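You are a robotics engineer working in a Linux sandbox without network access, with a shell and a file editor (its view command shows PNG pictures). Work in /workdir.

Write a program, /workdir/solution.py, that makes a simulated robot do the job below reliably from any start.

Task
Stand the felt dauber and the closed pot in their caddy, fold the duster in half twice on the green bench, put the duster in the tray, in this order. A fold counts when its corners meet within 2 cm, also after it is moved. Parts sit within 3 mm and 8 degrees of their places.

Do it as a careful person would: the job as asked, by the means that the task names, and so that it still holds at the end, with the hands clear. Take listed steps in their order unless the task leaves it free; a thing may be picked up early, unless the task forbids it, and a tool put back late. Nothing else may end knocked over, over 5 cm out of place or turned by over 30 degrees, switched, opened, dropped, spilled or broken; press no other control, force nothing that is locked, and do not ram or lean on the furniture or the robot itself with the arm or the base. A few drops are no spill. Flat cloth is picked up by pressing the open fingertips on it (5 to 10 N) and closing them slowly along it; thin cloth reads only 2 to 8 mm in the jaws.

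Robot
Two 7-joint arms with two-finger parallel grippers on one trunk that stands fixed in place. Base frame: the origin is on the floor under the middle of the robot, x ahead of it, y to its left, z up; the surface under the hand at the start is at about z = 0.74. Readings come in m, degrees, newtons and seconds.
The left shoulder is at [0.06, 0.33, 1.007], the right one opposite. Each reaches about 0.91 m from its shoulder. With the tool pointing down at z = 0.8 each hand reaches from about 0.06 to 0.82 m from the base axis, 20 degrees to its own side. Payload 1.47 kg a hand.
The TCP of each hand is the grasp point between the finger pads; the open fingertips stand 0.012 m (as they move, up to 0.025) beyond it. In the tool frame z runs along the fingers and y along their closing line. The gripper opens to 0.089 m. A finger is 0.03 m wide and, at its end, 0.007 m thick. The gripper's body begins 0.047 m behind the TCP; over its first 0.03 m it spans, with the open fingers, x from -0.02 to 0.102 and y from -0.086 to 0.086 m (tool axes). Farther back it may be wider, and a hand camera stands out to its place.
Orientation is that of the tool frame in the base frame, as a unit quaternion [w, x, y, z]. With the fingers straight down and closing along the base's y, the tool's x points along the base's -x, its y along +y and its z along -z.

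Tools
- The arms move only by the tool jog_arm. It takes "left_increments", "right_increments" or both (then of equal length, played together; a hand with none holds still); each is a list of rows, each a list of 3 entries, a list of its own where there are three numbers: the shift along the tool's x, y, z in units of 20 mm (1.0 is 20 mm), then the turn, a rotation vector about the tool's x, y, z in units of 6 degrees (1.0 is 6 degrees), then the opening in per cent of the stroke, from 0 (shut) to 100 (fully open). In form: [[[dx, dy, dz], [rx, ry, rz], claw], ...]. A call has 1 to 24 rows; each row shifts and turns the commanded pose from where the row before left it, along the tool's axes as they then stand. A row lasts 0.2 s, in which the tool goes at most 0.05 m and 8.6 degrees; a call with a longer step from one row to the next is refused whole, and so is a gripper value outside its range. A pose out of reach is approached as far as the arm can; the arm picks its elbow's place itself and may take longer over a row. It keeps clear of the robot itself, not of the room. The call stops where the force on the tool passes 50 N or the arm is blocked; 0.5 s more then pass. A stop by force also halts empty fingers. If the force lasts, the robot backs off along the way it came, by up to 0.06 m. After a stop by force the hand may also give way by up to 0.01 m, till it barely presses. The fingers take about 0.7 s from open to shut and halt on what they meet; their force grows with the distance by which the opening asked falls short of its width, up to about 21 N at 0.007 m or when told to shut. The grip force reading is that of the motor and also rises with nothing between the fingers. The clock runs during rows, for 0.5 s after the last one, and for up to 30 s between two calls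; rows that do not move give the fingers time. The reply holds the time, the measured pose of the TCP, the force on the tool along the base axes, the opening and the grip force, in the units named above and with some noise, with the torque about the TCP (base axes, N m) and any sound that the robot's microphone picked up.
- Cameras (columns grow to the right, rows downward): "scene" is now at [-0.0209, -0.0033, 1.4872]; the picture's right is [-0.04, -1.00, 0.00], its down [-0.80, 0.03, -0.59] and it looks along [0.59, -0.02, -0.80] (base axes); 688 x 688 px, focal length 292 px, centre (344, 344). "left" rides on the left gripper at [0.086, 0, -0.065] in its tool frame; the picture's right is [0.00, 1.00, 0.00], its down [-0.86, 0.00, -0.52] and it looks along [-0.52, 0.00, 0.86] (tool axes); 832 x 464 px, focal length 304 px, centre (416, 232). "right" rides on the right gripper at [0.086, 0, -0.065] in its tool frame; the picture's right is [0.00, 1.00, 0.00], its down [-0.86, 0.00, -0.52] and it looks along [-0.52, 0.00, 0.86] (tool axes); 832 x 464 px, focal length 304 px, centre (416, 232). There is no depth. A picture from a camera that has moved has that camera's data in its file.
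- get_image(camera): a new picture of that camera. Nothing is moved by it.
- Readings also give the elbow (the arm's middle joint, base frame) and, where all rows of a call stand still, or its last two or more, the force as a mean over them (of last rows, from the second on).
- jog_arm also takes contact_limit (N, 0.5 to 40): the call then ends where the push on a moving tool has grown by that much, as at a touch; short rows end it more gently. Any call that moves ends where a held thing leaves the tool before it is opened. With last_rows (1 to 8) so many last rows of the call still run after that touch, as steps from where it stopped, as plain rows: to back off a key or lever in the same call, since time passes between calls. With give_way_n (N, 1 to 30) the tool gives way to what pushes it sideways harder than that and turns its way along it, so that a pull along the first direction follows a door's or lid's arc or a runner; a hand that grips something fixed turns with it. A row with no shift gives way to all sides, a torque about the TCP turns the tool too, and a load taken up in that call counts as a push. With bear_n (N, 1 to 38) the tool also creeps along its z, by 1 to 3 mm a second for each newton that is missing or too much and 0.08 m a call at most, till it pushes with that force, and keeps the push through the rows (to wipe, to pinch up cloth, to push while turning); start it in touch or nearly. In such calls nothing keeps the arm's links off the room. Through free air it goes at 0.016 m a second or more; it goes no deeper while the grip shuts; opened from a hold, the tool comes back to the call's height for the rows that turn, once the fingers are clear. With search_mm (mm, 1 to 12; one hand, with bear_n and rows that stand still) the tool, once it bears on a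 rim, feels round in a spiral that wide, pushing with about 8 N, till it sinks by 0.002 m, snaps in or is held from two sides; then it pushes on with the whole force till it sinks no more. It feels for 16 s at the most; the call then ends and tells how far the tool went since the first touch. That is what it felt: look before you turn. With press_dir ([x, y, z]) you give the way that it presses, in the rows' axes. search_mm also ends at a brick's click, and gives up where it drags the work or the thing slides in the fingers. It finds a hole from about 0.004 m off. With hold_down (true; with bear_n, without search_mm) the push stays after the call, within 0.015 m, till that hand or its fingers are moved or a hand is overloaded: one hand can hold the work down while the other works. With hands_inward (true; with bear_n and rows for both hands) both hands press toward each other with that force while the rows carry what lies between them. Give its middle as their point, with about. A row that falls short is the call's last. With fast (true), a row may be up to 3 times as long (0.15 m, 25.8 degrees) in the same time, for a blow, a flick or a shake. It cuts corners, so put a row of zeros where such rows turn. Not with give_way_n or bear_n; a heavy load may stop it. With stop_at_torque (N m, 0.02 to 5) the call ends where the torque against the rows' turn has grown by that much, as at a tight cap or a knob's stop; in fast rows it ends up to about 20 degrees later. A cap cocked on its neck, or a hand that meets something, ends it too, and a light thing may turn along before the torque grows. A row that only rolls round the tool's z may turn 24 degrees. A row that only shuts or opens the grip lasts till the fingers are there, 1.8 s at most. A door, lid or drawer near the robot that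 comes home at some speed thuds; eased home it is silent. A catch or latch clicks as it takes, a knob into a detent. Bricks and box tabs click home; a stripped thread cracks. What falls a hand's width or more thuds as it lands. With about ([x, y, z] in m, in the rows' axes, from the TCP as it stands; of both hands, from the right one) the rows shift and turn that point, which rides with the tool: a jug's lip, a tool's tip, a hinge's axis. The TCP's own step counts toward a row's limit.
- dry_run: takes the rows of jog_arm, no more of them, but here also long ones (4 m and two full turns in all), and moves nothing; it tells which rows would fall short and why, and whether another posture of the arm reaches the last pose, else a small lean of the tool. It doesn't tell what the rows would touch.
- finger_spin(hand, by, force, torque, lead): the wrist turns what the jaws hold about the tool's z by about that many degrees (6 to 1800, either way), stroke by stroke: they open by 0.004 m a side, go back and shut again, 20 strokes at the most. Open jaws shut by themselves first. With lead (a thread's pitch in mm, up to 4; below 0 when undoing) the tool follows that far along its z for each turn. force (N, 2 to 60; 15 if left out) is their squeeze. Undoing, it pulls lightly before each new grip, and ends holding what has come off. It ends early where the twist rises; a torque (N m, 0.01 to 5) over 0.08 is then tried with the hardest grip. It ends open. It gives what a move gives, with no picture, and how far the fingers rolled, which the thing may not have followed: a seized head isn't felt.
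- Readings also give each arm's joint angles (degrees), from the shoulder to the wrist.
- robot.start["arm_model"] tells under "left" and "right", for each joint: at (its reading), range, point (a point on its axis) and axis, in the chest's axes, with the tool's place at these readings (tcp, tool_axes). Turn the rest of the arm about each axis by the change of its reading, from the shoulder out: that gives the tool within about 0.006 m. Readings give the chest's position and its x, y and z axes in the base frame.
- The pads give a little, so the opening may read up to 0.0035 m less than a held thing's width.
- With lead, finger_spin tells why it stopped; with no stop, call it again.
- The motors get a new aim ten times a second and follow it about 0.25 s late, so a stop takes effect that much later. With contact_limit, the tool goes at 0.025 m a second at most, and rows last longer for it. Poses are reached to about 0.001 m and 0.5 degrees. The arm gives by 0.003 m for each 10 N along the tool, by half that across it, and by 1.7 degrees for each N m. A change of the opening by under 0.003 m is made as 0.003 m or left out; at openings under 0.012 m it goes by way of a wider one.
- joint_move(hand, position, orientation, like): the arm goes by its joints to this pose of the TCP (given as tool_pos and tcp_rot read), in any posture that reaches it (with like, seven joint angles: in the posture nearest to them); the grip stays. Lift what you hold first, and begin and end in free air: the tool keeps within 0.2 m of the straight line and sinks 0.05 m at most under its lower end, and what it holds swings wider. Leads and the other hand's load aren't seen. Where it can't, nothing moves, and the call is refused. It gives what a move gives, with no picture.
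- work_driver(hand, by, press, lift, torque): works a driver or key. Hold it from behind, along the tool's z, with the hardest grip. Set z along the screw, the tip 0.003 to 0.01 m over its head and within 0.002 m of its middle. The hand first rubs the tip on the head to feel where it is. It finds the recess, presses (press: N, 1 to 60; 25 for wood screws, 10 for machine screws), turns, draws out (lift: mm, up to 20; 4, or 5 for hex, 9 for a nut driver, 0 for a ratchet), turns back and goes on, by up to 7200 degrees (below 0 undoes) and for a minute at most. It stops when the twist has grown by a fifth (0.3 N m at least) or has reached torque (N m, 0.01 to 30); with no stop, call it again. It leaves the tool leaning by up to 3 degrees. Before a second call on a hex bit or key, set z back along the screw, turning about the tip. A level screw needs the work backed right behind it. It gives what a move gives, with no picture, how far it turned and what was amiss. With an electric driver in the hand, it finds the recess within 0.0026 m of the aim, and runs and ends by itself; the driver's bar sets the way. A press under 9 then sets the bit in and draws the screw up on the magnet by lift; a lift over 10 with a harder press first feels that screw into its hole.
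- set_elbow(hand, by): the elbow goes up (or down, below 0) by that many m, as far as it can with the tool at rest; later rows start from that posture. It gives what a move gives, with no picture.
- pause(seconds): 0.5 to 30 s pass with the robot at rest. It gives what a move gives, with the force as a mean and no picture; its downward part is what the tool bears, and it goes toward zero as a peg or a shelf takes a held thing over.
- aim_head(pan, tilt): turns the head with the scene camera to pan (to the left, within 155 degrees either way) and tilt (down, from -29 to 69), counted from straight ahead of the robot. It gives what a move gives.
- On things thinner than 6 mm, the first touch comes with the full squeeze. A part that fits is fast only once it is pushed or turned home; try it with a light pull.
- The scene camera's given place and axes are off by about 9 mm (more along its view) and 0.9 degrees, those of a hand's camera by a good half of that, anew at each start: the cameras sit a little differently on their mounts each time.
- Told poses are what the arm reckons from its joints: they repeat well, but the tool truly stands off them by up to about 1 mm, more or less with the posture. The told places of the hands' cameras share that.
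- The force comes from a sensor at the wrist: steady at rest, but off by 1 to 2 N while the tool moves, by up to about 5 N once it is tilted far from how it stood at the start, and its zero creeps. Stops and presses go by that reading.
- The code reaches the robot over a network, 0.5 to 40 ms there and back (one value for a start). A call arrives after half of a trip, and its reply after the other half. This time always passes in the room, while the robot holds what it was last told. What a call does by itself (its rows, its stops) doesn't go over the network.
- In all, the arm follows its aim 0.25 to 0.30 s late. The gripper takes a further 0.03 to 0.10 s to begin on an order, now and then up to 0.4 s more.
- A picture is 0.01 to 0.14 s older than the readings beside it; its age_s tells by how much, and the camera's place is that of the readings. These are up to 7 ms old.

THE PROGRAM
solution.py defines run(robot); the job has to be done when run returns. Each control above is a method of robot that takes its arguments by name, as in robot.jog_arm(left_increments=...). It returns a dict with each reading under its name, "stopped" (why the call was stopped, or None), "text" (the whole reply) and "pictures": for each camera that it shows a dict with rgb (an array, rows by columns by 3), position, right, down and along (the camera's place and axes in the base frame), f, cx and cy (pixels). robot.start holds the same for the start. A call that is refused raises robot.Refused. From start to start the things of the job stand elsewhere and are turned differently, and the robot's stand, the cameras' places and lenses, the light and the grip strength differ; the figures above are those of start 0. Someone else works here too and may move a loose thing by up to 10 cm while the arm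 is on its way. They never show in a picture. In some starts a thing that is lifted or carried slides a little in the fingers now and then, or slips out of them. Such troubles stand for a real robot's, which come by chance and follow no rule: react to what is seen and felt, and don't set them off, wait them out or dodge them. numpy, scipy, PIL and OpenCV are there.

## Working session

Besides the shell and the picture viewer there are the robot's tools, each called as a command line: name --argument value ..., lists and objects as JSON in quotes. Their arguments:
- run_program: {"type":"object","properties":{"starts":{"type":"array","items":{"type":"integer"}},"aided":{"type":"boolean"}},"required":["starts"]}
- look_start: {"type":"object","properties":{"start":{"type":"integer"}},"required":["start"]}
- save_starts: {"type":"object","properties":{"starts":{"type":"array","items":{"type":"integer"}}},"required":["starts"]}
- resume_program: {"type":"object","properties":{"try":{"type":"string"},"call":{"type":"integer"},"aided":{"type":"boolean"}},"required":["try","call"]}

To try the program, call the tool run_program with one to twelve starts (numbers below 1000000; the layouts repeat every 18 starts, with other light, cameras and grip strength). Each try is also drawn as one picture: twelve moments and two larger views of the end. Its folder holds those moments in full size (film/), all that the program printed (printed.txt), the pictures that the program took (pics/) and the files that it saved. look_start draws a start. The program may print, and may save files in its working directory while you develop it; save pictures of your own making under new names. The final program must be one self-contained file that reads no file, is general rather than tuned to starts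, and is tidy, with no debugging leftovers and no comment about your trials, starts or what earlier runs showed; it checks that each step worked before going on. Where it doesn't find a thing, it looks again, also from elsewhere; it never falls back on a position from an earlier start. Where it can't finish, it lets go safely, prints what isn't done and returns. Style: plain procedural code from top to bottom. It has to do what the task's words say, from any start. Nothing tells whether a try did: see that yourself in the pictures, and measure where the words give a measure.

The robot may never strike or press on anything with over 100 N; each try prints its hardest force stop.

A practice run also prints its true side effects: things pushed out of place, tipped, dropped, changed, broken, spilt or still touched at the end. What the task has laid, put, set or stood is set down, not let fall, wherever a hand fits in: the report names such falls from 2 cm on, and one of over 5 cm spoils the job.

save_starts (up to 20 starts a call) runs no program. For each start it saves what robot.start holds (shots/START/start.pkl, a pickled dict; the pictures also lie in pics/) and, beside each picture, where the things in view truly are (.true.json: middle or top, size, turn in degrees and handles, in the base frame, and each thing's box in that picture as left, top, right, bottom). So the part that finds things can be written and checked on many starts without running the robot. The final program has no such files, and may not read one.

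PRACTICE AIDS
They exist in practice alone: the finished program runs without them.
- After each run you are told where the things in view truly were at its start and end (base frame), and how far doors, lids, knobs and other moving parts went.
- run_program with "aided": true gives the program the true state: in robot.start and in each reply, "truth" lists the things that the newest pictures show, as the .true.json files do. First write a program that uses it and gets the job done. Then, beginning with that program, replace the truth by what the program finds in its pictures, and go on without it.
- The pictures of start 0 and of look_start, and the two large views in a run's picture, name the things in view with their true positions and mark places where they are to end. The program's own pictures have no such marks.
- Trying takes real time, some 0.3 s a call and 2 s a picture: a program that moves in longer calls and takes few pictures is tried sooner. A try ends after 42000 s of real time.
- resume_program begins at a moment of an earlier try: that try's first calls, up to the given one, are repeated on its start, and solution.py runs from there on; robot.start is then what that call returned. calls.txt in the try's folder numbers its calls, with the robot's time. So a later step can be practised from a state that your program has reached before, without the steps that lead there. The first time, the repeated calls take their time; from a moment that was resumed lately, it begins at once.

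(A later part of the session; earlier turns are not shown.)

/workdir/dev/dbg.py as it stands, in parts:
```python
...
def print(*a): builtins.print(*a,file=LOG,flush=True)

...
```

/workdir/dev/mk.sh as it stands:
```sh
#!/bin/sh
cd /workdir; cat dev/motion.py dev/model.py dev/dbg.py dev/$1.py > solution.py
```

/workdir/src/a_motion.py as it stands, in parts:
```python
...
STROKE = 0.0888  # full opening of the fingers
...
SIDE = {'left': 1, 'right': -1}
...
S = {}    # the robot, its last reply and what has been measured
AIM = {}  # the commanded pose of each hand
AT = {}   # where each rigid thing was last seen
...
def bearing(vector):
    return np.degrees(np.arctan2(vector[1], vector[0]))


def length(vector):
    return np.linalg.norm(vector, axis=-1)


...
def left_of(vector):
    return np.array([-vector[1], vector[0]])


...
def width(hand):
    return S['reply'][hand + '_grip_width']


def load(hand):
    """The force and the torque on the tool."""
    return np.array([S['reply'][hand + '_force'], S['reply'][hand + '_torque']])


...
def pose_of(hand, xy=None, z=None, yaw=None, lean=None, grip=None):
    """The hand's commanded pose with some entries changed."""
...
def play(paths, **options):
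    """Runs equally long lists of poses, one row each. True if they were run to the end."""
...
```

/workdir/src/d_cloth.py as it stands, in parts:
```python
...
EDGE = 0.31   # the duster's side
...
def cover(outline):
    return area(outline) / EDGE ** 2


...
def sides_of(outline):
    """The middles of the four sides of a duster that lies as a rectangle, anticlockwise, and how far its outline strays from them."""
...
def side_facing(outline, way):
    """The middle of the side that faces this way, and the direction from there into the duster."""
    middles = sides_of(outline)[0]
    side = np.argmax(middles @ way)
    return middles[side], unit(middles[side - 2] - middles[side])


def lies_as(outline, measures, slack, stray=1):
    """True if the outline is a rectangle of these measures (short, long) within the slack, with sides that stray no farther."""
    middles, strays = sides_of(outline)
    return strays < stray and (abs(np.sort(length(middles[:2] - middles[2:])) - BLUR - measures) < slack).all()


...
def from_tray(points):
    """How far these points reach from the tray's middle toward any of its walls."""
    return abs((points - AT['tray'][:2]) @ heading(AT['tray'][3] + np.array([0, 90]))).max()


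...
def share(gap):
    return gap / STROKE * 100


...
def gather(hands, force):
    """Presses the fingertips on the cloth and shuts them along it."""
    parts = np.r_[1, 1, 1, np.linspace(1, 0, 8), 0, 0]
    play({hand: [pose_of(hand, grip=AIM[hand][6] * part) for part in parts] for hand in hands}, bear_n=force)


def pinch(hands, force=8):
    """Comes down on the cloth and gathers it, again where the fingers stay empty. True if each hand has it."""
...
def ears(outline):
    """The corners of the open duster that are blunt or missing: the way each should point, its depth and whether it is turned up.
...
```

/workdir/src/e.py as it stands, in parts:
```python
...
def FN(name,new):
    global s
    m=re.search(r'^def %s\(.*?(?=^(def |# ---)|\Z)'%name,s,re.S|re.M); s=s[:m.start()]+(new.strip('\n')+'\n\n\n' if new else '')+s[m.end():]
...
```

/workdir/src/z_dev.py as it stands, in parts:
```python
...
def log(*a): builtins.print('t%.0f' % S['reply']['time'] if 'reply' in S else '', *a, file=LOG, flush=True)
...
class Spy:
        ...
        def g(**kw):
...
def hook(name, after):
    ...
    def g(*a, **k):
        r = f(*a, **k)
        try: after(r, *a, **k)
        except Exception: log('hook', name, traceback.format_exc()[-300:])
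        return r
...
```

```bash
cd /workdir; cat src/a_motion.py; cat src/z_dev.py
```

```text
"""Stands the dauber and the closed pot in their caddy, folds the duster twice and lays it in the tray.

A pose is [x, y, z, yaw, lean x, lean y, opening]: the TCP in metres, the turn of the hand about the upright
and the lean of its fingertips in degrees, and the opening in per cent.
"""
import cv2
import numpy as np
from scipy.interpolate import BPoly
from scipy.ndimage import gaussian_filter1d, minimum_filter1d
from scipy.optimize import least_squares
from scipy.spatial.transform import Rotation as Rot

BENCH = 0.74     # height of the bench
TIP = 0.025      # from the TCP to the tips of the shut fingers
STROKE = 0.0888  # full opening of the fingers
PATIENCE = 3300  # seconds after which the duster is given up
SIDE = {'left': 1, 'right': -1}
OTHER = {'left': 'right', 'right': 'left'}
S = {}    # the robot, its last reply and what has been measured
AIM = {}  # the commanded pose of each hand
AT = {}   # where each rigid thing was last seen


def heading(degrees):
    return np.array([np.cos(np.radians(degrees)), np.sin(np.radians(degrees))])


def bearing(vector):
    return np.degrees(np.arctan2(vector[1], vector[0]))


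def length(vector):
    return np.linalg.norm(vector, axis=-1)


def unit(vector):
    return vector / max(length(vector), 1e-9)


def left_of(vector):
    return np.array([-vector[1], vector[0]])


def nearest(angle, wanted, period=360):
    return wanted + (angle - wanted + period / 2) % period - period / 2


# ---------------------------------------------------------------- moving

def time_left():
    return PATIENCE - S['reply']['time']


def pos(hand):
    return np.array(S['reply'][hand + '_tool_pos'], float)


def width(hand):
    return S['reply'][hand + '_grip_width']


def load(hand):
    """The force and the torque on the tool."""
    return np.array([S['reply'][hand + '_force'], S['reply'][hand + '_torque']])


def frame(pose):
    """The tool's axes in a pose."""
    lean = Rot.from_rotvec(np.radians([pose[5], -pose[4], 0]))
    return (lean * Rot.from_euler('z', pose[3], degrees=True)).as_matrix() @ np.diag([-1., 1, -1])


def measured(hand):
    """The pose that the readings tell."""
    w, x, y, z = S['reply'][hand + '_tcp_rot']
    axes = Rot.from_quat([x, y, z, w]).as_matrix()
    lean = np.degrees(np.arccos(np.clip(-axes[2, 2], -1, 1))) * unit(axes[:2, 2])
    upright = Rot.from_rotvec(np.radians([-lean[1], lean[0], 0])).as_matrix() @ axes
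    return np.r_[pos(hand), nearest(bearing(-upright[:, 0]), AIM[hand][3]), lean, AIM[hand][6]]


def pose_of(hand, xy=None, z=None, yaw=None, lean=None, grip=None):
    """The hand's commanded pose with some entries changed."""
    pose = AIM[hand].copy()
    for value, entry in ((xy, slice(0, 2)), (z, 2), (yaw, 3), (lean, slice(4, 6)), (grip, 6)):
        if value is not None:
            pose[entry] = value
    return pose


def shoulder(hand):
    return S['chest'] + S['model'][hand]['point'][0]


def wrist_ray(hand, pose):
    return pose[:3] - 0.247 * frame(pose)[:, 2] - shoulder(hand)


def in_reach(hand, pose):
    return 0.235 < length(wrist_ray(hand, pose)) < 0.705


def leaned(hand, pose, line=None):
    """The pose with as much added lean as brings it within reach; if a line is given, along that line only."""
    pose, away = pose.copy(), unit((pose[:3] - shoulder(hand))[:2])
    if line is not None:
        away = line * np.sign(line @ away)
    while not in_reach(hand, pose) and length(pose[4:6]) < 45:
        pose[4:6] += away * np.sign(length(wrist_ray(hand, pose)) - 0.5)
    return pose


def forward(hand, joints):
    """Elbow, TCP and tool axes at these joint angles."""
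    model = S['model'][hand]
    turns = Rot.from_rotvec(np.array(model['axis']) * np.radians(joints - model['at'])[:, None]).as_matrix()
    axes, shift, points = np.eye(3), S['chest'], []
    for turn, point in zip(turns, np.array(model['point'])):
        points.append(axes @ point + shift)
        shift = shift + axes @ (point - turn @ point)
        axes = axes @ turn
    return points[3], axes @ model['tcp'] + shift, axes @ np.array(model['tool_axes']).T


def posture(hand, pose):
    """Joint angles that reach the pose with the elbow swung outward, or None."""
    side, wanted, ray = SIDE[hand], frame(pose), unit(wrist_ray(hand, pose))
    outward = unit(side * np.cross([0, 0, 1], ray))
    normal = heading(-30) @ [outward, side * np.cross(ray, outward)]

    def miss(joints):
        elbow, tcp, axes = forward(hand, joints)
        return np.r_[tcp - pose[:3], 0.3 * Rot.from_matrix(wanted.T @ axes).as_rotvec(), 0.05 * (elbow - shoulder(hand)) @ normal]

    limits = np.array(S['model'][hand]['range']) + [6, -6]
    limits[1, 0] = 0
    guess = [-side * bearing(ray) - 60, 40, 70, 120, -35, 55, side * (pose[3] - bearing(ray)) - 155]
    solved = least_squares(miss, np.clip(guess, limits[:, 0] + 1, limits[:, 1] - 1), bounds=limits.T, x_scale=50, max_nfev=60)
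    return solved.x if length(solved.fun[:6]) < 0.001 else None


def swing(hand, pose):
    """Moves by the joints into a roomy posture. True if that was possible."""
    joints = posture(hand, pose)
    if joints is None:
        return False
    x, y, z, w = Rot.from_matrix(frame(pose)).as_quat()
    try:
        S['reply'] = S['robot'].joint_move(hand=hand, position=pose[:3].tolist(), orientation=[w, x, y, z], like=joints.tolist())
    except S['robot'].Refused:
        return False
    AIM[hand] = np.r_[pose[:6], AIM[hand][6]]
    if S['reply']['stopped']:
        AIM[hand] = measured(hand)
    return not S['reply']['stopped']


def play(paths, **options):
    """Runs equally long lists of poses, one row each. True if they were run to the end."""
    for first in range(0, len(next(iter(paths.values()))), 24):
        rows = {hand + '_increments': [] for hand in paths}
        for hand, poses in paths.items():
            for pose in poses[first:first + 24]:
                back = frame(AIM[hand]).T
                shift = back @ (pose[:3] - AIM[hand][:3]) / 0.02
                turn = np.degrees(Rot.from_matrix(back @ frame(pose)).as_rotvec()) / 6
                rows[hand + '_increments'].append([shift.tolist(), turn.tolist(), float(np.clip(pose[6], 0, 100))])
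                AIM[hand] = pose
        S['reply'] = S['robot'].jog_arm(**rows, **options)
        cut = S['reply']['stopped'] or 'out of reach' in S['reply']['text']
        for hand in paths:
            if cut or 'bear_n' in options or length(pos(hand) - AIM[hand][:3]) > 0.015:
                AIM[hand] = measured(hand)
        if cut:
            return False
    return True


def travel(ways, step=0.035, rest=0, **options):
    """Takes one hand, or both in step, through their lists of poses."""
    paths = {hand: [AIM[hand]] for hand in ways}
    for goals in zip(*ways.values()):
        changes = [goal - paths[hand][-1] for hand, goal in zip(ways, goals)]
        count = max(max(length(d[:3]) / step, (abs(d[3]) + length(d[4:6])) / 8, 1) for d in changes)
        for hand, goal in zip(ways, goals):
            paths[hand] += list(np.linspace(paths[hand][-1], goal, int(np.ceil(count - 1e-6)) + 1)[1:])
    return play({hand: path[1:] + [path[-1]] * rest for hand, path in paths.items()}, **options)


def move(hand, xy=None, z=None, yaw=None, lean=None, grip=None, **options):
    return travel({hand: [pose_of(hand, xy, z, yaw, lean, grip)]}, **options)


def rise(hand, z):
    """Lifts a hand that is lower than z. A stop that letting go has caused is passed over."""
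    for _ in range(2):
        if AIM[hand][2] < z - 0.005:
            travel({hand: [leaned(hand, pose_of(hand, z=z))]})


def hover(hand, xy, z, yaw, grip=None, lean=(0, 0)):
    """Takes an empty hand over everything on the bench to a pose. True if it got there."""
    goal = leaned(hand, pose_of(hand, xy, z, yaw, lean, grip))
    far = length(goal[:2] - AIM[hand][:2]) > 0.2 or abs(yaw - AIM[hand][3]) > 40
    level = max(z, 0.98 if far else 0.85)
    rise(hand, level)
    above = leaned(hand, pose_of(hand, xy, level, yaw, lean, grip))
    if far:
        swing(hand, above)
    return travel({hand: [above, goal]}) or travel({hand: [above, goal]})


def park(hand):
    """Takes a hand out of the other one's way, sideways at first where the two are close."""
    spot, gap = np.array([0.42, SIDE[hand] * 0.56]), (AIM[hand] - AIM[OTHER[hand]])[:2]
    if length(AIM[hand][:2] - spot) > 0.02:
        if length(gap) < 0.26:
            travel({hand: [leaned(hand, pose_of(hand, AIM[OTHER[hand]][:2] + 0.28 * unit(gap), max(AIM[hand][2], 0.88)))]})
        hover(hand, spot, 1.06, 270 if hand == 'left' else -150, 100)


# ================= development hooks
import functools, builtins, traceback, time
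LOG = open('log.txt', 'w')
def log(*a): builtins.print('t%.0f' % S['reply']['time'] if 'reply' in S else '', *a, file=LOG, flush=True)
TN = {'dauber': 'felt dauber', 'lying dauber': 'felt dauber', 'pot': 'turned pot', 'lid': 'turned lid'}
TRUE = {}
def _upd(r):
    t = r.get('truth')
    if isinstance(t, dict): t = t.get('things', t)
    for x in t or []: TRUE[x['name']] = x
def mm(v): return '(' + ' '.join('%.0f' % (1000 * x) for x in v) + ')'
def tpos(name):
    t = TRUE.get(TN.get(name, name))
    return None if t is None else np.array((t.get('centre') or t['top'])[:2])
def tstate(name):
    t = TRUE.get(TN.get(name, name))
    return '' if t is None or 'foot_top_z' not in t else '%s foot %.1f tilt %s' % (mm(t['centre'][:2]), t['foot_top_z'][0] * 1000, t['tilt'])
def gaps():
    t = TRUE.get('duster')
    if t is None: return ''
    C = np.array(t['own_corners']); d = lambda i, j: np.linalg.norm(C[i] - C[j]) * 1000
    g = sorted([d(0, 1), d(2, 3), d(0, 3), d(1, 2), d(0, 2), d(1, 3)])
    return 'gap %s top %.0f ' % ('%.0f' % g[-1] if g[-1] < 100 else '%.0f,%.0f' % tuple(g[:2]), t['top_z'] * 1000 - 740) + ''.join(mm(c - [0, 0, 0.74]) for c in C)
class Spy:
    def __init__(self, r): self.r = r; self.start = r.start; self.Refused = r.Refused; _upd(r.start)
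    def __getattr__(self, k):
        f = getattr(self.r, k)
        def g(**kw):
            try: r = f(**kw)
            except self.Refused as e: log('  REFUSED', k, str(e)[:150]); raise
            _upd(r)
            if kw.get('bear_n') == 10 and len(kw.get('left_increments') or kw['right_increments']) == 10: S['wlog'] = min(r['left_grip_width'], r['right_grip_width'])
            if k == 'get_image': S['pic'] = r['pictures'][kw['camera']]
            if r.get('stopped') and 'as much as was asked' not in r['stopped']: log('  STOP', k, r['stopped'][:160])
            if 'out of reach' in r.get('text', ''): log('  SHORT', [l[-90:] for l in r['text'].split('\n') if 'out of reach' in l][:1], {h: AIM[h].round(2).tolist() for h in SIDE if h + '_increments' in kw})
            if 'search_mm' in kw: log('  SEARCH from', [mm(pos(h)) for h in SIDE if h + '_increments' in kw])
            return r
        return g
def hook(name, after):
    if name not in globals(): return
    f = globals()[name]
    @functools.wraps(f)
    def g(*a, **k):
        r = f(*a, **k)
        try: after(r, *a, **k)
        except Exception: log('hook', name, traceback.format_exc()[-300:])
        return r
    globals()[name] = g
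def _find(r, view, name, *a, **k):
    t = tpos(name)
    log(' find', name, None if r is None else '%s %.0f sc%.2f err%s' % (mm(r[:2]), r[3], match(view, name, r), mm(r[:2] - t) if t is not None else ''), tstate(name) if r is None or (t is not None and length(r[:2] - t) > 0.004) else '')
hook('find', _find)
hook('swing', lambda r, h, p: r or log('  NOSWING', h, p.round(2).tolist()))
for _n in ('pick', 'carry', 'insert', 'seated'):
    hook(_n, lambda r, h, name, *a, _n=_n: log(_n, h, name, r, mm(pos(h)), 'w%.1f' % (width(h) * 1000), 'F', np.round(S['reply'][h + '_force']).tolist(), tstate(name)))
hook('stow', lambda r, name: log('STOW', name, r))
hook('find_bench', lambda r, v: log('bench', mm(r), mm(np.array(TRUE['green bench']['top'][:2]) + [-0.34, 0.64]) if 'green bench' in TRUE else ''))
import pickle
DBG = []; DATA = []
def tile(im, tag):
    cv2.putText(im, str(tag), (4, 16), 0, 0.5, (255, 255, 255), 1)
    DBG.append(im)
    r = DBG + [np.zeros_like(im)] * (-len(DBG) % 6)
    cv2.imwrite('dbg.jpg', np.vstack([np.hstack(r[k:k + 6]) for k in range(0, len(r), 6)]))
def _trace(r, view, centre, z):
    if r is None: return log(' trace None')
    c = (r.min(0) + r.max(0)) / 2; half = 0.2 if np.ptp(r, axis=0).max() > 0.22 else 0.125; cell = half / 150
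    im = np.ascontiguousarray(chart(view, S['pic']['rgb'], c, half, z, cell)[0][:300, :300][::-1, ::-1, ::-1])
    px = lambda p: tuple(int(round(v)) for v in (299 - (p[:2] - c + half) / cell)[::-1])
    t = TRUE.get('duster')
    for k, q in enumerate(np.array(t['own_corners']) if t else []):
        cv2.circle(im, px(q), 2, (255, 0, 0), 1); cv2.putText(im, str(k), px(q), 0, 0.45, (255, 60, 60), 1)
    S.setdefault('in vain', []); S.setdefault('leeway', 0); S.setdefault('hem', np.zeros(2)); e = best_edge(r)
    if e: cv2.line(im, px(r[e[0][0]]), px(r[e[1][0]]), (0, 0, 255), 1)
    m, stray = sides_of(r)
    txt = 'A%.2f %.0fx%.0f s%.0f' % (area(r) / EDGE ** 2, *(1000 * np.sort(length(m[:2] - m[2:]))), 1000 * stray)
    S['k'] = len(DATA); tile(im, 't%.0f ' % S['reply']['time'] + txt); log('T', txt, gaps() if area(r) < 0.06 and stray < 0.04 else '')
    DATA.append(dict(view={k: view[k] for k in ('at', 'axes')}, rgb=S['pic']['rgb'], outline=r, truth=t, time=S['reply']['time'], green={h: S[h + ' green'] for h in SIDE}, AT=dict(AT), corner=S['corner'], AIM=dict(AIM), S={k: v for k, v in S.items() if k not in ('robot', 'reply', 'pic', 'view')}))
    pickle.dump(DATA, open('data.pkl', 'wb'))
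hook('trace_duster', _trace)
def state(): return ' | '.join('%s w%.1f' % (mm(pos(h)), width(h) * 1000) for h in SIDE)
hook('pinch_edge', lambda r, h, *a: log('EDGE%.0f' % (1000 * a[2]), '%.1f>%.1f' % (1000 * S.get('wlog', 0), 1000 * width(h))))
hook('pinch', lambda r, hands, *a: log(' pinch', r, [round(1000 * width(h), 1) for h in hands]))
for _n in ('lift_pair', 'hover_pair', 'straddle', 'abandon', 'drape'):
    hook(_n, lambda r, *a, _n=_n, **k: r or log(' ' + _n, r, state()))
def mark(tag): log('   ', tag, gaps().split('top')[-1])
hook('stretch', lambda r: log('  span', r and round(r * 1000), [round(width(h) * 1000, 1) for h in SIDE]))
for _n in ('spread', 'tug', 'shake_out', 'fold_sheet', 'fold_strip', 'pat', 'iron', 'centre_up', 'draw_in', 'lay_in_tray', 'do_job'):
    hook(_n, lambda r, *a, _n=_n, **k: log(_n.upper(), '' if r is None else r, gaps().split(' top')[0] if _n in ('comb',) else k.get('over') and 'OVER' or ''))
CL = []
def _stag(r, o):
    log('STAG %.0f' % (1000 * length(r)), mm([-r @ -left_of(S['crease']), -r @ S['crease']]), gaps().split(' top')[0])
    hand = 'left' if AIM['left'][2] < AIM['right'][2] else 'right'
    CL.append(dict(hand=hand, view=S['lastview'], rgb=S['pic']['rgb'], outline=o, truth=TRUE.get('duster'), crease=S['crease'], green={h: S[h + ' green'] for h in SIDE}, AT=dict(AT), old=r, time=S['reply']['time']))
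    pickle.dump(CL, open('close.pkl', 'wb'))
hook('stagger', _stag)
hook('look', lambda r, h: S.update(lastview={k: r[k] for k in ('at', 'axes')}))
hook('mark_out', lambda r: log('patch', mm(S['patch']), mm(S['corner'])))
_run = run
def run(robot):
    try: _run(Spy(robot))
    except Exception: log(traceback.format_exc()); raise
hook('pinch_layers', lambda r, hands, f: log('HELD' if r else 'UNDO', *['%.1f' % (1000 * width(h)) for h in hands]))
hook('gather', lambda r, hands, f: log(' gather', *['%s%.1f' % (h[0], 1000 * width(h)) for h in hands]))
```

```bash
cd /workdir; cat > dev/gw2.py <<'E'
import glob,re,numpy as np
R=[]
def cs(l):
    m=re.search(r'gap (\d+) top \d+ (.*)',l)
    if m: return int(m.group(1)),np.array([[float(a) for a in g.split()] for g in re.findall(r'\(([^)]*)\)',m.group(2))])
for f in glob.glob('runs/*/log.txt'):
    run=int(f.split('/')[1].split('_')[0]); st=int(re.search(r'start(\d+)',f).group(1))
    if run>=185: continue
    L=open(f).read().split('\n'); pre=None; w=[]; on=0
    for l in L:
        c=cs(l) if ' T A' in l else None
        if c:
            if on and pre is not None:
                o=np.argsort(pre[1][:,2]); d=lambda C:(C[o[2:]].mean(0)-C[o[0]])[:2]
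                R.append((w[-1][1],w[-1][0],run,st,st%18,len(w),pre[0],c[0],*(d(c[1])-d(pre[1])))); on=0; pre=None
            else: pre=c
        m=re.search(r'EDGE(\d+) [\d.]+>([\d.]+)',l)
        if 'FOLD_STRIP' in l: w=[]
        if m and pre is not None: w.append((int(m.group(1)),float(m.group(2))))
        if 'DRAW_IN' in l and w: on=1
for r in sorted(R): print('%.1f D%d r%d s%d L%d n%d  %d>%d  d(%.0f %.0f)'%r)
E
python3 dev/gw2.py; grep -h -o -E "EDGE(5|6)[0-9] [0-9.]+>[0-9.]+" runs/*/log.txt | sed 's/ .*>/ /' | sort | awk '{a[$1]=a[$1]" "$2} END{for(k in a) print k,a[k]}'; tail -30 runs/184_start331/calls.txt | cut -c1-200 | head -5
```

```text
2.3 D50 r181 s282 L12 n1  8>36  d(-16 21)
2.3 D50 r182 s305 L17 n1  8>30  d(-32 -8)
2.4 D50 r182 s296 L8 n1  8>13  d(-3 -12)
2.4 D50 r182 s299 L11 n1  11>36  d(-35 -6)
2.5 D50 r182 s300 L12 n1  10>53  d(-34 24)
2.6 D50 r182 s298 L10 n1  22>43  d(-12 6)
2.8 D50 r181 s279 L9 n1  11>8  d(-4 2)
3.0 D29 r175 s259 L7 n1  7>37  d(9 -12)
3.0 D50 r181 s280 L10 n1  22>32  d(-18 8)
3.2 D50 r181 s276 L6 n1  30>13  d(-28 -10)
3.2 D50 r181 s286 L16 n1  10>9  d(-6 2)
3.2 D50 r182 s292 L4 n1  29>42  d(-17 8)
3.4 D50 r182 s295 L7 n1  9>10  d(-8 -10)
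3.5 D50 r182 s291 L3 n1  16>23  d(-12 2)
3.6 D50 r182 s293 L5 n1  27>32  d(8 2)
5.3 D50 r179 s259 L7 n1  7>22  d(0 2)
5.5 D50 r181 s283 L13 n1  14>12  d(0 -1)
5.6 D50 r181 s289 L1 n1  21>20  d(-4 4)
5.7 D50 r180 s259 L7 n1  7>6  d(-3 6)
6.5 D50 r181 s278 L8 n1  10>9  d(-8 4)
9.5 D29 r176 s259 L7 n1  7>26  d(4 -9)
EDGE50  2.3 2.3 2.4 2.4 2.4 2.4 2.5 2.5 2.5 2.5 2.6 2.8 2.8 2.8 2.9 2.9 2.9 3.0 3.0 3.1 3.2 3.2 3.2 3.2 3.2 3.3 3.4 3.5 3.6 3.6 3.6 3.6 5.3 5.5 5.6 5.6 5.7 5.7 6.1 6.4 6.5 7.6 8.4
EDGE55  4.2 6.8
EDGE56  3.1 3.2 4.1 4.5 9.4
1505 3037.6 s get_image
1506 3039.6 s jog_arm
1507 3041.9 s joint_move
1508 3043.7 s jog_arm
1509 3047.6 s joint_move
```

```bash
cd /workdir; cat dev/off.py | cut -c1-220; cat > dev/al.py <<'E'
import off; from off import *
import pickle
R=[]
for f in glob.glob('/workdir/runs/*/close.pkl'):
    run=int(f.split('/')[3].split('_')[0]); st=int(re.search(r'start(\d+)',f).group(1))
    for c in pickle.load(open(f,'rb')):
        if not c.get('truth') or 'crease' not in c: continue
        AT.clear(); AT.update(c['AT']); o=c['outline']; S['crease']=c['crease']
        C=np.array(c['truth']['own_corners']); g=max(np.linalg.norm(a-b) for a in C for b in C)
        m,inw=side_facing(o,c['crease']); m2,_=side_facing(o,-c['crease'])
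        a,_=side_facing(o,left_of(c['crease'])); b,_=side_facing(o,-left_of(c['crease']))
        R.append((from_tray(o)<0.15,1000*length(m-m2),1000*length(a-b),1000*sides_of(o)[1],run,st,1000*g,1000*np.ptp(C[:,:2]@inw),1000*length(c['old'])))
for t in (0,1):
    print('tray' if t else 'bench'); print(' | '.join('%.0fx%.0f s%.0f %d:%d g%.0f al%.0f st%.0f'%r[1:] for r in sorted(R) if r[0]==t and r[8]<19))
E
cd dev; python3 al.py
```

```text
# offline replay helpers for unaided tries
import sys,glob,json,cv2,numpy as np
src=''.join(open(f).read() for f in sorted(glob.glob('/workdir/src/[a-e]_*.py'))); exec(src)
def files(d): return sorted([f for f in glob.glob(d+'/pics/*.png') if 'scene' not in f],key=lambda f:int(f.split('/')[-1].split('_')[0]))
def num(f): return int(f.split('/')[-1].split('_')[0])
def setup(d):
    for h in SIDE:
        rgb=cv2.imread(d+'/pics/000_%s.png'%h)[...,::-1]; S[h+' mount'],S[h+' green']=find_mount(rgb),bench_colour(rgb)
    f=[f for f in files(d) if num(f)>0][0]; S['corner']=find_bench(vw(f))
def vw(f):
    j=json.load(open(f[:-4]+'.json')); h=f.split('_')[-1][:-4]; rgb=cv2.imread(f)[...,::-1]
    tool=np.array([j['right'],j['down'],j['along']]).T@CAMERA_AXES.T; c=mounted(S[h+' mount']); p=np.array(j['position'])-tool@CAMERA_AT
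    return {'at':p+tool@c['at'],'axes':tool@c['axes'],'colour':colours(rgb)-S[h+' green'],'rgb':rgb,'tcp':p}
def pic(d,n): return glob.glob(d+'/pics/%03d_*.png'%n)[0]Traceback (most recent call last):
  File "/workdir/dev/al.py", line 5, in <module>
    run=int(f.split('/')[3].split('_')[0]); st=int(re.search(r'start(\d+)',f).group(1))
                                                   ^^
NameError: name 're' is not defined. Did you forget to import 're'?
```

```bash
cd /workdir/dev; sed -i 's/^import pickle/import pickle,re/' al.py; python3 al.py
```

```text
bench
155x158 s14 118:129 g24 al7 st3 | 156x160 s3 186:322 g16 al14 st13 | 156x161 s2 185:335 g7 al6 st7 | 156x160 s3 186:331 g7 al6 st6 | 156x162 s4 101:116 g12 al8 st7 | 157x160 s3 186:339 g13 al11 st10 | 157x161 s3 181:282 g8 al7 st5 | 157x160 s4 182:299 g11 al10 st9 | 157x160 s4 185:333 g8 al7 st7 | 158x160 s4 185:339 g11 al8 st7 | 158x159 s5 131:147 g16 al12 st17 | 158x161 s3 101:124 g10 al8 st6 | 158x160 s3 101:115 g5 al3 st4 | 158x160 s3 171:268 g19 al11 st13 | 158x159 s4 131:139 g15 al11 st13 | 158x159 s3 185:343 g16 al4 st15 | 158x160 s5 182:305 g8 al8 st7 | 158x162 s3 186:274 g14 al7 st6 | 158x159 s10 131:140 g14 al9 st12 | 159x159 s4 131:138 g9 al4 st4 | 159x161 s4 101:117 g33 al23 st16 | 159x159 s6 131:147 g20 al14 st14 | 159x160 s4 130:127 g12 al12 st12 | 159x159 s3 118:134 g11 al4 st1 | 159x159 s6 182:300 g10 al8 st7 | 159x159 s4 171:271 g14 al7 st14 | 160x158 s14 171:272 g12 al7 st17 | 160x159 s5 186:342 g18 al10 st17 | 160x162 s4 163:259 g7 al4 st7 | 160x160 s4 181:279 g11 al0 st6 | 160x163 s8 171:266 g26 al19 st15 | 160x159 s6 185:341 g10 al8 st8 | 160x160 s3 101:124 g29 al23 st1 | 160x162 s2 181:278 g10 al7 st7 | 160x160 s3 182:296 g8 al3 st4 | 160x161 s3 186:321 g18 al4 st8 | 160x158 s6 186:342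 g15 al7 st10 | 161x161 s3 171:264 g16 al11 st16 | 161x159 s3 185:343 g9 al2 st9 | 161x161 s3 163:257 g8 al5 st9 | 161x162 s3 101:110 g9 al7 st2 | 161x160 s4 186:344 g18 al5 st17 | 161x160 s6 185:345 g12 al8 st11 | 161x159 s4 181:276 g30 al19 st15 | 161x159 s7 118:130 g50 al21 st6 | 161x160 s4 186:344 g13 al5 st14 | 162x163 s6 101:112 g13 al5 st4 | 162x161 s5 186:346 g6 al2 st6 | 162x158 s4 131:143 g16 al14 st14 | 162x161 s7 118:135 g13 al9 st6 | 162x161 s2 181:286 g10 al7 st5 | 162x161 s6 185:340 g18 al18 st14 | 162x159 s4 131:153 g16 al15 st9 | 162x164 s8 182:293 g27 al22 st15 | 163x160 s4 185:340 g18 al18 st4 | 163x159 s7 118:126 g14 al5 st6 | 163x161 s6 101:114 g17 al11 st11 | 163x162 s6 182:291 g16 al13 st12 | 163x159 s4 118:133 g29 al26 st1 | 163x161 s3 101:111 g12 al11 st2 | 164x160 s5 185:338 g12 al11 st4 | 164x161 s3 135:127 g11 al9 st12 | 164x161 s3 136:127 g10 al8 st12 | 164x161 s3 163:251 g10 al6 st10 | 164x163 s3 101:109 g50 al36 st2 | 164x161 s4 162:248 g24 al19 st18 | 164x162 s4 163:250 g13 al11 st10 | 164x159 s3 152:209 g17 al6 st13 | 164x162 s4 118:132 g15 al10 st12 | 164x161 s3 181:283 g14 al12 st6 | 164x160 s5 185:342 g17 al17 st2 | 164x161 s4 182:295 g9 al8 st8 | 164x162 s5 152:203 g18 al17 st19 | 164x161 s6 186:330 g39 al24 st12 | 165x160 s7 149:196 g28 al18 st3 | 165x158 s5 186:340 g19 al18 st6 | 165x162 s3 137:155 g18 al17 st5 | 165x163 s4 137:168 g24 al14 st7 | 165x159 s10 118:128 g34 al34 st4 | 165x157 s7 152:205 g13 al12 st4 | 165x158 s3 162:245 g28 al28 st6 | 165x160 s3 181:277 g23 al22 st6 | 165x157 s8 160:214 g10 al10 st5 | 165x163 s13 137:171 g21 al18 st5 | 165x162 s4 181:289 g21 al19 st6 | 166x160 s7 137:157 g11 al11 st7 | 166x158 s8 137:156 g21 al10 st17 | 166x161 s4 152:201 g16 al14 st17 | 166x161 s5 137:156 g27 al25 st17 | 166x159 s7 137:155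 g24 al24 st3 | 166x161 s8 152:208 g10 al10 st5 | 166x162 s5 137:164 g18 al17 st9 | 166x161 s4 163:253 g14 al13 st6 | 167x160 s3 152:207 g15 al14 st5 | 167x163 s7 137:162 g19 al15 st12 | 167x159 s7 162:248 g23 al23 st18 | 167x163 s7 152:200 g25 al18 st19 | 168x159 s8 137:160 g25 al21 st18 | 168x160 s4 160:218 g16 al12 st12 | 168x160 s4 162:245 g29 al27 st16 | 168x157 s4 152:202 g16 al16 st11 | 168x161 s20 186:319 g33 al33 st17 | 169x162 s7 160:212 g12 al10 st12 | 169x160 s10 162:248 g25 al20 st19 | 170x160 s7 162:248 g25 al25 st14 | 170x161 s10 147:172 g28 al21 st17 | 170x160 s6 162:245 g28 al26 st19 | 170x161 s11 186:319 g33 al33 st7 | 170x160 s7 171:273 g34 al33 st13 | 171x159 s5 162:246 g23 al17 st17 | 171x163 s12 101:117 g84 al43 st4 | 175x162 s15 131:150 g45 al45 st4 | 178x160 s9 131:141 g51 al46 st2
tray
152x167 s11 186:331 g24 al6 st18 | 153x163 s18 185:343 g20 al18 st17 | 154x165 s16 185:341 g11 al4 st14 | 154x160 s3 185:333 g10 al9 st11 | 155x157 s6 181:279 g8 al2 st6 | 155x160 s8 185:335 g8 al5 st11 | 155x158 s10 185:333 g17 al10 st17 | 156x164 s14 185:335 g14 al9 st9 | 156x161 s6 185:345 g10 al5 st11 | 156x164 s14 186:322 g20 al16 st17 | 156x160 s7 185:343 g8 al3 st5 | 157x157 s11 186:321 g17 al2 st10 | 157x159 s10 185:335 g12 al7 st16 | 157x163 s12 186:342 g18 al2 st10 | 157x156 s9 186:344 g7 al4 st8 | 157x158 s6 185:343 g11 al6 st11 | 157x168 s6 118:134 g14 al6 st10 | 158x156 s9 180:259 g6 al2 st5 | 158x169 s4 118:134 g14 al5 st9 | 158x158 s7 185:345 g8 al5 st10 | 158x164 s6 101:124 g21 al19 st9 | 158x156 s10 186:274 g10 al10 st2 | 158x160 s9 186:346 g11 al10 st7 | 159x160 s10 186:340 g15 al15 st2 | 159x164 s5 182:296 g13 al8 st8 | 159x164 s12 163:257 g24 al14 st18 | 159x164 s8 101:110 g9 al7 st1 | 159x163 s6 101:124 g21 al18 st8 | 160x163 s10 186:330 g29 al20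 st9 | 160x158 s4 171:268 g30 al29 st14 | 160x158 s10 185:345 g12 al7 st14 | 160x168 s9 101:115 g20 al13 st14 | 161x168 s11 101:116 g17 al10 st4 | 161x166 s7 101:110 g23 al19 st17 | 161x158 s17 185:338 g11 al11 st13 | 161x161 s5 137:155 g10 al7 st5 | 161x175 s14 118:135 g26 al12 st6 | 161x168 s8 101:110 g23 al19 st15 | 161x173 s9 118:126 g33 al4 st18 | 161x159 s12 182:295 g10 al8 st15 | 161x162 s3 131:139 g14 al13 st13 | 161x167 s20 118:137 g16 al8 st13 | 161x168 s17 118:137 g18 al10 st17 | 161x156 s8 181:283 g12 al10 st6 | 161x167 s8 101:116 g17 al10 st3 | 161x162 s7 131:138 g16 al8 st16 | 161x157 s9 181:286 g9 al8 st9 | 162x166 s18 118:137 g19 al12 st16 | 162x163 s5 127:126 g12 al7 st13 | 162x163 s5 101:111 g7 al7 st2 | 162x161 s7 118:132 g18 al12 st13 | 162x161 s8 163:254 g16 al13 st10 | 162x171 s8 118:126 g25 al6 st18 | 162x159 s7 137:162 g10 al7 st4 | 162x172 s6 118:126 g26 al6 st18 | 162x162 s3 130:127 g17 al17 st14 | 162x162 s4 137:164 g5 al4 st8 | 162x170 s8 118:126 g20 al7 st16 | 162x162 s12 149:196 g13 al11 st12 | 162x163 s10 149:196 g17 al13 st18 | 162x159 s5 152:209 g11 al4 st9 | 163x161 s6 101:109 g44 al33 st7 | 163x160 s8 131:138 g15 al10 st13 | 163x166 s16 131:140 g13 al10 st11 | 163x161 s6 118:133 g15 al14 st9 | 163x159 s6 152:201 g5 al5 st2 | 163x162 s5 118:129 g19 al5 st7 | 163x162 s4 131:139 g18 al17 st18 | 164x161 s6 152:207 g50 al43 st6 | 164x162 s6 118:132 g12 al8 st1 | 164x158 s5 137:156 g17 al10 st9 | 165x159 s5 152:205 g12 al11 st8 | 165x156 s4 152:202 g18 al12 st12 | 165x160 s7 186:319 g27 al27 st8 | 166x158 s5 162:246 g20 al11 st11 | 167x162 s8 127:126 g16 al14 st18 | 167x162 s7 131:153 g8 al7 st4 | 167x164 s5 136:127 g8 al2 st9 | 167x164 s5 136:127 g7 al2 st8 | 168x165 s5 136:127 g9 al4 st8 | 169x175 s19 118:131 g50 al26 st2 | 173x165 s12 118:130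 g67 al56 st11 | 177x168 s10 131:141 g32 al31 st12 | 182x164 s12 131:150 g33 al30 st6
```

```bash
cd /workdir; cat > dev/gw3.py <<'E'
import glob,re,numpy as np
R=[]
for f in glob.glob('runs/*/log.txt'):
    run=int(f.split('/')[1].split('_')[0]); st=int(re.search(r'start(\d+)',f).group(1))
    if run<100: continue
    on=0; p=None
    for l in open(f):
        m=re.search(r' pinch True \[([\d.]+), ([\d.]+)\]',l)
        if m: p=(float(m.group(1)),float(m.group(2)))
        if 'FOLD_SHEET' in l and p: on=1
        if on and ' T A' in l:
            m=re.search(r'gap (\d+),(\d+)',l); R.append((max(p),run,st,int(m.group(2)) if m else 999)); on=0; p=None
R=np.array(sorted(R))
for a,b in ((0,2.05),(2.05,2.5),(2.5,3.5),(3.5,99)):
    g=R[(R[:,0]>a)&(R[:,0]<=b)]; print(a,b,len(g),np.percentile(g[:,3],[25,50,75,90]),(g[:,3]>16).mean().round(2))
print([tuple(r) for r in R[R[:,0]>2.5].tolist()])
E
python3 dev/gw3.py
```

```text
0 2.05 94 [ 7.25  9.   13.75 19.  ] 0.17
2.05 2.5 41 [ 8.  9. 13. 22.] 0.15
2.5 3.5 2 [5.5 6.  6.5 6.8] 0.0
3.5 99 40 [ 10.    12.    39.25 999.  ] 0.35
[(2.9, 152.0, 204.0, 7.0), (2.9, 160.0, 225.0, 5.0), (4.3, 149.0, 198.0, 10.0), (4.3, 161.0, 230.0, 7.0), (4.8, 163.0, 256.0, 999.0), (4.8, 186.0, 321.0, 11.0), (5.0, 162.0, 244.0, 9.0), (5.1, 147.0, 179.0, 8.0), (5.1, 147.0, 179.0, 13.0), (5.1, 149.0, 199.0, 9.0), (5.2, 137.0, 155.0, 10.0), (5.2, 137.0, 155.0, 34.0), (5.2, 163.0, 256.0, 999.0), (5.2, 182.0, 293.0, 10.0), (5.2, 182.0, 305.0, 7.0), (5.2, 186.0, 330.0, 23.0), (5.3, 152.0, 210.0, 999.0), (5.3, 171.0, 266.0, 4.0), (5.5, 147.0, 178.0, 12.0), (5.7, 162.0, 239.0, 5.0), (5.7, 162.0, 249.0, 32.0), (5.7, 163.0, 259.0, 4.0), (5.9, 160.0, 216.0, 11.0), (5.9, 161.0, 234.0, 14.0), (5.9, 162.0, 238.0, 11.0), (6.0, 137.0, 160.0, 13.0), (6.0, 185.0, 340.0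, 15.0), (6.1, 171.0, 267.0, 15.0), (6.4, 147.0, 182.0, 999.0), (6.4, 160.0, 221.0, 10.0), (6.4, 185.0, 338.0, 10.0), (6.5, 160.0, 218.0, 7.0), (6.7, 160.0, 221.0, 999.0), (6.8, 162.0, 247.0, 31.0), (6.8, 171.0, 267.0, 999.0), (7.0, 163.0, 255.0, 999.0), (7.1, 152.0, 187.0, 12.0), (7.1, 181.0, 281.0, 999.0), (7.4, 162.0, 248.0, 11.0), (7.6, 147.0, 174.0, 11.0), (8.1, 162.0, 242.0, 999.0), (8.8, 147.0, 180.0, 55.0)]
```

```bash
cd /workdir; grep -l UNDO runs/*/log.txt | cut -d/ -f2 | cut -d_ -f1 | sort | uniq -c | tr '\n' ' '; f=$(grep -l UNDO runs/*/log.txt | tail -1); d=$(dirname $f); echo $d; sed -n '/^def pinch_layers/,/^def [a-z]/p' $d/solution.py; grep -h -E "UNDO|HELD" -B3 runs/*/log.txt | grep -E "UNDO|HELD|gather" | sed 's/^t[0-9]* *//' | head -70 | tr '\n' '|'; for b in src_bak1[0-8]; do echo "--$b"; sed -n '/^def pinch(/,/^def [a-z]/p' $b/d_cloth.py | md5sum; done
```

```text
      6 160      11 162       1 173 runs/173_start259
def pinch_layers(hands, force):
    """Pinches folded cloth, anew where a flat crest props the fingers apart. True if the first hand has the inner layers too."""
    if not pinch(hands, force):
        return False
    propped = hands
    for _ in range(3):
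        travel({hand: [pose_of(hand, z=AIM[hand][2] + 0.004)] for hand in propped}, rest=3)
        propped = [hand for hand in propped if width(hand) > 0.0075]
        if not propped:
            return width(hands[0]) > 0.0024
        travel({hand: [pose_of(hand, grip=share(width(hand) + 0.013))] for hand in propped}, rest=2)
        gather(propped, force)
    return False


def pinch_edge(hand, edge, inward, depth, most):
HELD 3.7 1.9|HELD 6.5|HELD 3.1|UNDO 2.1 7.7|HELD 4.0 2.0|HELD 3.6|HELD 3.3 2.9|UNDO 2.0|HELD 8.8|HELD 3.5 1.9|HELD 3.2|HELD 7.6 3.2|UNDO 1.6|HELD 2.7|HELD 4.9|HELD 4.9|HELD 4.9|UNDO 2.0 2.9|HELD 8.1 2.9|UNDO 2.0|UNDO 2.0|UNDO 2.0|UNDO 2.3|HELD 7.7 2.6|UNDO 1.9 2.9|gather l2.3 r3.1|UNDO 2.3 2.7|gather l6.2 r8.2|HELD 3.9 7.4|gather l12.9|gather l12.9|gather l12.9|UNDO 12.9 2.7|gather l6.6 r7.0|HELD 5.5 5.9|gather l11.2|gather l11.7|gather l12.0|UNDO 12.0 3.6|gather l6.5 r6.5|HELD 2.9 3.1|gather l10.3|gather l10.1|gather l10.1|UNDO 10.1 2.4|gather l1.9 r7.9|UNDO 1.9 2.9|gather l3.6 r2.8|HELD 2.8 2.8|gather l11.2|gather l11.2|gather l11.6|UNDO 11.6 2.0|gather l3.7 r3.3|HELD 3.7 3.3|gather l1.9 r3.0|UNDO 1.9 3.0|gather l3.7 r3.0|HELD 3.7 3.0|gather l11.9|gather l12.2|gather l12.2|UNDO 12.2 3.2|gather l6.8 r7.6|UNDO 2.2 2.9|gather l5.8 r2.2|HELD 3.6 2.2|gather l11.5|gather l11.2|gather l11.5|--src_bak10
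848cd5f840d09dea1545350e150f523c  -
--src_bak11
0554655b446e95586c3e8680a3382acc  -
--src_bak12
0f012be86e7c4256b84fe205270b12e0  -
--src_bak13
0f012be86e7c4256b84fe205270b12e0  -
--src_bak14
d9918be8eeb774f015396ee44ec619b8  -
--src_bak15
d9918be8eeb774f015396ee44ec619b8  -
--src_bak16
d9918be8eeb774f015396ee44ec619b8  -
--src_bak17
d9918be8eeb774f015396ee44ec619b8  -
--src_bak18
d9918be8eeb774f015396ee44ec619b8  -
```

```bash
cd /workdir; cp -r src src_bak19; cd src; cat ../dev/eh.py - > e.py <<'E'
R("((0.05, 0.0027), (0.056, 0.0027), (0.06, 0))","((0.056, 0.00325), (0.061, 0.00325), (0.052, 0.00325), (0.058, 0))")
R("anew where the jaws hold too few layers.","anew where the jaws hold too little of it.")
R("lies_as(outline, (EDGE / 2, EDGE / 2 + 0.006), 0.012, 0.024)","lies_as(outline, EDGE / 2 - 0.002, 0.01, 0.024)")
FN('gather','''def gather(hands, force, most):
    """Presses the fingertips on the cloth and shuts them along it. A bunch thicker than most lies crosswise and is gripped anew."""
    parts = np.r_[1, 1, 1, np.linspace(1, 0, 8), 0, 0]
    play({hand: [pose_of(hand, grip=AIM[hand][6] * part) for part in parts] for hand in hands}, bear_n=force)
    for hand in hands:
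        for lighter in (4, 3):
            if width(hand) > most:
                play({hand: [pose_of(hand, grip=share(0.02))] * 2}, bear_n=10)
                play({hand: [pose_of(hand, grip=share(gap)) for gap in (0.012, 0.006, 0, 0, 0)]}, bear_n=lighter)
''')
R("def pinch(hands, force=8):","def pinch(hands, force=8, most=STROKE):")
R("        gather(hands, force)\n","        gather(hands, force, most)\n")
R("    if not pinch(SIDE):\n","    if not pinch(SIDE, most=0.004):\n")
R("deep, opening, force = (0.013, 45, 6) if top_only else (0.005, 55, 8) if cover(outline) < 0.5 else (0.026, 45, 8)","deep, opening, *hold = (0.013, 45, 6) if top_only else (0.005, 55, 8) if cover(outline) < 0.5 else (0.026, 45, 8, 0.0055)")
R("and pinch(SIDE, force)):","and pinch(SIDE, *hold)):")
open('d_cloth.py','w').write(s)
E
python3 e.py; sed -i 's/^PATIENCE = 3300/PATIENCE = 1900/' a_motion.py
python3 - <<'E'
s=open('z_dev.py').read()
s=s.replace("hook('gather', lambda r, hands, f: log(' gather', *['%s%.1f' % (h[0], 1000 * width(h)) for h in hands]))","hook('gather', lambda r, hands, *f: log(' gather', *['%s%.1f>%.1f' % (h[0], 1000 * S['glog'][h], 1000 * width(h)) for h in hands]))\nhook('corner_gap', lambda r, o: log('GAP %.0f' % (1000 * r)))\nhook('is_flat', lambda r, o: cover(o) > 0.96 and S.get('lo') is not o and (S.update(lo=o), log(' ears', r, [(round(bearing(w)), round(1000 * d), bool(u)) for w, d, u in ears(o)], round(S['leeway'], 3))))")
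s=s.replace("            if k == 'get_image'","            if 'bear_n' in kw and len(kw.get('left_increments') or kw['right_increments']) == 13: S['glog'] = {h: r[h + '_grip_width'] for h in SIDE}\n            if k == 'get_image'")
open('z_dev.py','w').write(s)
E
sh mk.sh; diff ../src_bak19/d_cloth.py d_cloth.py; cat c_parts.py
```

```text
199c199
<     if is_square(outline) and lies_as(outline, (EDGE / 2, EDGE / 2 + 0.006), 0.012, 0.024) and is_smooth(outline):
---
>     if is_square(outline) and lies_as(outline, EDGE / 2 - 0.002, 0.01, 0.024) and is_smooth(outline):
248,249c248,249
< def gather(hands, force):
<     """Presses the fingertips on the cloth and shuts them along it."""
---
> def gather(hands, force, most):
>     """Presses the fingertips on the cloth and shuts them along it. A bunch thicker than most lies crosswise and is gripped anew."""
251a252,256
>     for hand in hands:
>         for lighter in (4, 3):
>             if width(hand) > most:
>                 play({hand: [pose_of(hand, grip=share(0.02))] * 2}, bear_n=10)
>                 play({hand: [pose_of(hand, grip=share(gap)) for gap in (0.012, 0.006, 0, 0, 0)]}, bear_n=lighter)
254c259
< def pinch(hands, force=8):
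---
> def pinch(hands, force=8, most=STROKE):
260c265
<         gather(hands, force)
---
>         gather(hands, force, most)
396,397c401,402
<     deep, opening, force = (0.013, 45, 6) if top_only else (0.005, 55, 8) if cover(outline) < 0.5 else (0.026, 45, 8)
<     if not (hover_pair(*[outline[i] + 0.029 * halving + deep * inward for i, _, halving in (a, b)], opening) and pinch(SIDE, force)):
---
>     deep, opening, *hold = (0.013, 45, 6) if top_only else (0.005, 55, 8) if cover(outline) < 0.5 else (0.026, 45, 8, 0.0055)
>     if not (hover_pair(*[outline[i] + 0.029 * halving + deep * inward for i, _, halving in (a, b)], opening) and pinch(SIDE, *hold)):
509c514
<     if not pinch(SIDE):
---
>     if not pinch(SIDE, most=0.004):
607,608c612,613
<     """Grips the folded duster by its closed corner, anew where the jaws hold too few layers. The way it points, or None."""
<     for depth, least in ((0.05, 0.0027), (0.056, 0.0027), (0.06, 0)):
---
>     """Grips the folded duster by its closed corner, anew where the jaws hold too little of it. The way it points, or None."""
>     for depth, least in ((0.056, 0.00325), (0.061, 0.00325), (0.052, 0.00325), (0.058, 0)):


# ---------------------------------------------------------------- dauber, pot and lid

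# For each part: the height of the grip over its foot, its width there and the opening to come down with.
GRIPS = {'dauber': (0.047, 0.019, 50), 'pot': (0.041, 0.049, 80), 'lid': (0.045, 0.018, 50)}
YAW = {'left': 255, 'right': -90}


def survey(names, first=0):
    """Looks over the bench, stretch by stretch, till these things are found. True if all are."""
    park('left')
    missing = set(names)
    for offset in np.roll([(0.15, -0.44), (0.1, -0.56), (0.2, -0.26), (0.36, -0.42), (0.06, -0.36), (0.3, -0.6)], -first, 0):
        spot = S['corner'] + offset
        hover('right', (max(spot[0], 0.32), spot[1]), 1.05, -90, 100)
        view = look('right')
        for name in sorted(missing):
            place = find(view, name, spot, 0.2)
            if place is not None:
                AT[name] = place
                missing.remove(name)
        if not missing:
            return True
    return False


def footing(name):
    """The height of what a part stands on that is not in its seat."""
    if name == 'lid' and length((AT['lid'] - AT['pot'])[:2]) < 0.025:
        return AT['pot'][2] + 0.03
    offset = (AT[name] - AT['caddy'])[:2] @ heading(AT['caddy'][3] + np.array([0, 90]))
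    return BENCH + 0.016 * (abs(offset) < [0.0675, 0.034]).all()


def inspect(hand, name, yaw):
    """Comes nearer to a part and finds it anew, till it is where it was expected. True if it is."""
    for z in (0.95, 0.87, 0.87, 0.87):
        hover(hand, AT[name][:2], z, yaw, 100)
        place = find(look(hand), name, AT[name], 0.04, footing(name))
        if place is None:
            return False
        shift, AT[name] = length((place - AT[name])[:2]), place
        if z < 0.9 and shift < 0.008:
            return True
    return False


def seat_of(name):
    return placed(np.array(SEATS[name]), AT['caddy'])


def others(name=None):
    """Points on the rigid things besides this one."""
    return np.vstack([placed(THINGS[other][0], AT[other]) for other in AT if other != name])


def choose_grip(name):
    """A hand that reaches the part and its seat, and a yaw at which the fingers have room."""
    near = others(name) - AT[name][:3]
    near = near[near[:, 2] > 0.02, :2]
    choices = []
    for hand in ('right', 'left'):
        for turn in (0, -30, 30, -60, 60, -90):
            yaw = YAW[hand] + turn
            crowd = np.sum((abs(near @ heading(yaw)) < 0.022) & (abs(near @ heading(yaw + 90)) < GRIPS[name][2] / 200 * STROKE + 0.02))
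            lean = sum(length(leaned(hand, pose_of(hand, spot[:2], BENCH + 0.05, yaw, (0, 0)))[4:6]) for spot in (AT[name], seat_of(name)))
            choices.append((lean + crowd, len(choices), hand, yaw))
    return min(choices)[2:]


def holds(hand, name):
    return abs(width(hand) - GRIPS[name][1]) < 0.006


def pick(hand, name):
    """Comes down on a standing part and grips it. True if it is held."""
    height, _, opening = GRIPS[name]
    move(hand, AT[name][:2], AT[name][2] + height + 0.05, grip=opening, rest=1)
    if move(hand, z=AT[name][2] + height, lean=(0, 0), step=0.005, contact_limit=4):
        move(hand, grip=0)
    return holds(hand, name)


def let_go(hand, name):
    if 0.003 < width(hand) < GRIPS[name][1] + 0.014:
        move(hand, grip=(GRIPS[name][1] + 0.014) / STROKE * 100, rest=1)
    rise(hand, 0.86)


def carry(hand, name, spot):
    """Carries the held part just over what is in the way, to above a spot. True if it is still held."""
    points, way = others(name), spot[:2] - AIM[hand][:2]
    along = np.clip((points[:, :2] - AIM[hand][:2]) @ unit(way), 0, length(way))
    in_way = length(points[:, :2] - AIM[hand][:2] - np.outer(along, unit(way))) < THINGS[name][2] / 2 + 0.012
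    z = np.max(points[in_way, 2], initial=spot[2] + 0.012) + 0.012 + GRIPS[name][0]
    travel({hand: [pose_of(hand, z=z), pose_of(hand, spot[:2], z, YAW[hand], (0, 0))]}, step=0.02, rest=1)
    return holds(hand, name)


def insert(hand, name):
    """Lowers the held part into its seat, feeling for it if need be. True if it has sunk in."""
    home = seat_of(name)[2] + GRIPS[name][0]
    if move(hand, z=home - 0.006, step=0.005, contact_limit=4):
        return False
    if pos(hand)[2] < home + 0.016:
        play({hand: [AIM[hand]] * 8}, bear_n=10)
        if pos(hand)[2] > home + 0.007:
            play({hand: [AIM[hand]] * 3}, bear_n=10, search_mm=6)
    return pos(hand)[2] < home + 0.007


def seated(hand, name):
    """Looks at the caddy from above. True if the part is seen in its seat."""
    for _ in range(2):
        hover(hand, seat_of('pot')[:2] / 2 + seat_of('dauber')[:2] / 2, 0.9, YAW[hand], 100)
        view = look(hand)
        caddy = find(view, 'caddy', AT['caddy'], 0.04)
        if caddy is not None:
            AT['caddy'] = caddy
            seat = seat_of(name)
            place = find(view, name, seat, 0.02, seat[2])
            if place is not None:
                AT[name] = place
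            return place is not None and length(place[:2] - seat[:2]) < 0.004
        if not survey(['caddy']):
            return False
    return False


def stow(name):
    """Brings a part to its seat. True once it is seen there."""
    for attempt in range(6):
        hand, yaw = choose_grip(name)
        park(OTHER[hand])
        if seated(hand, name):
            return True
        if not inspect(hand, name, yaw):
            survey([name], attempt)
            continue
        start = AT[name].copy()
        if pick(hand, name) and carry(hand, name, seat_of(name)) and not insert(hand, name) and carry(hand, name, start):
            move(hand, z=start[2] + GRIPS[name][0] - 0.01, step=0.005, contact_limit=4)
        let_go(hand, name)
    return seated(hand, name)
```

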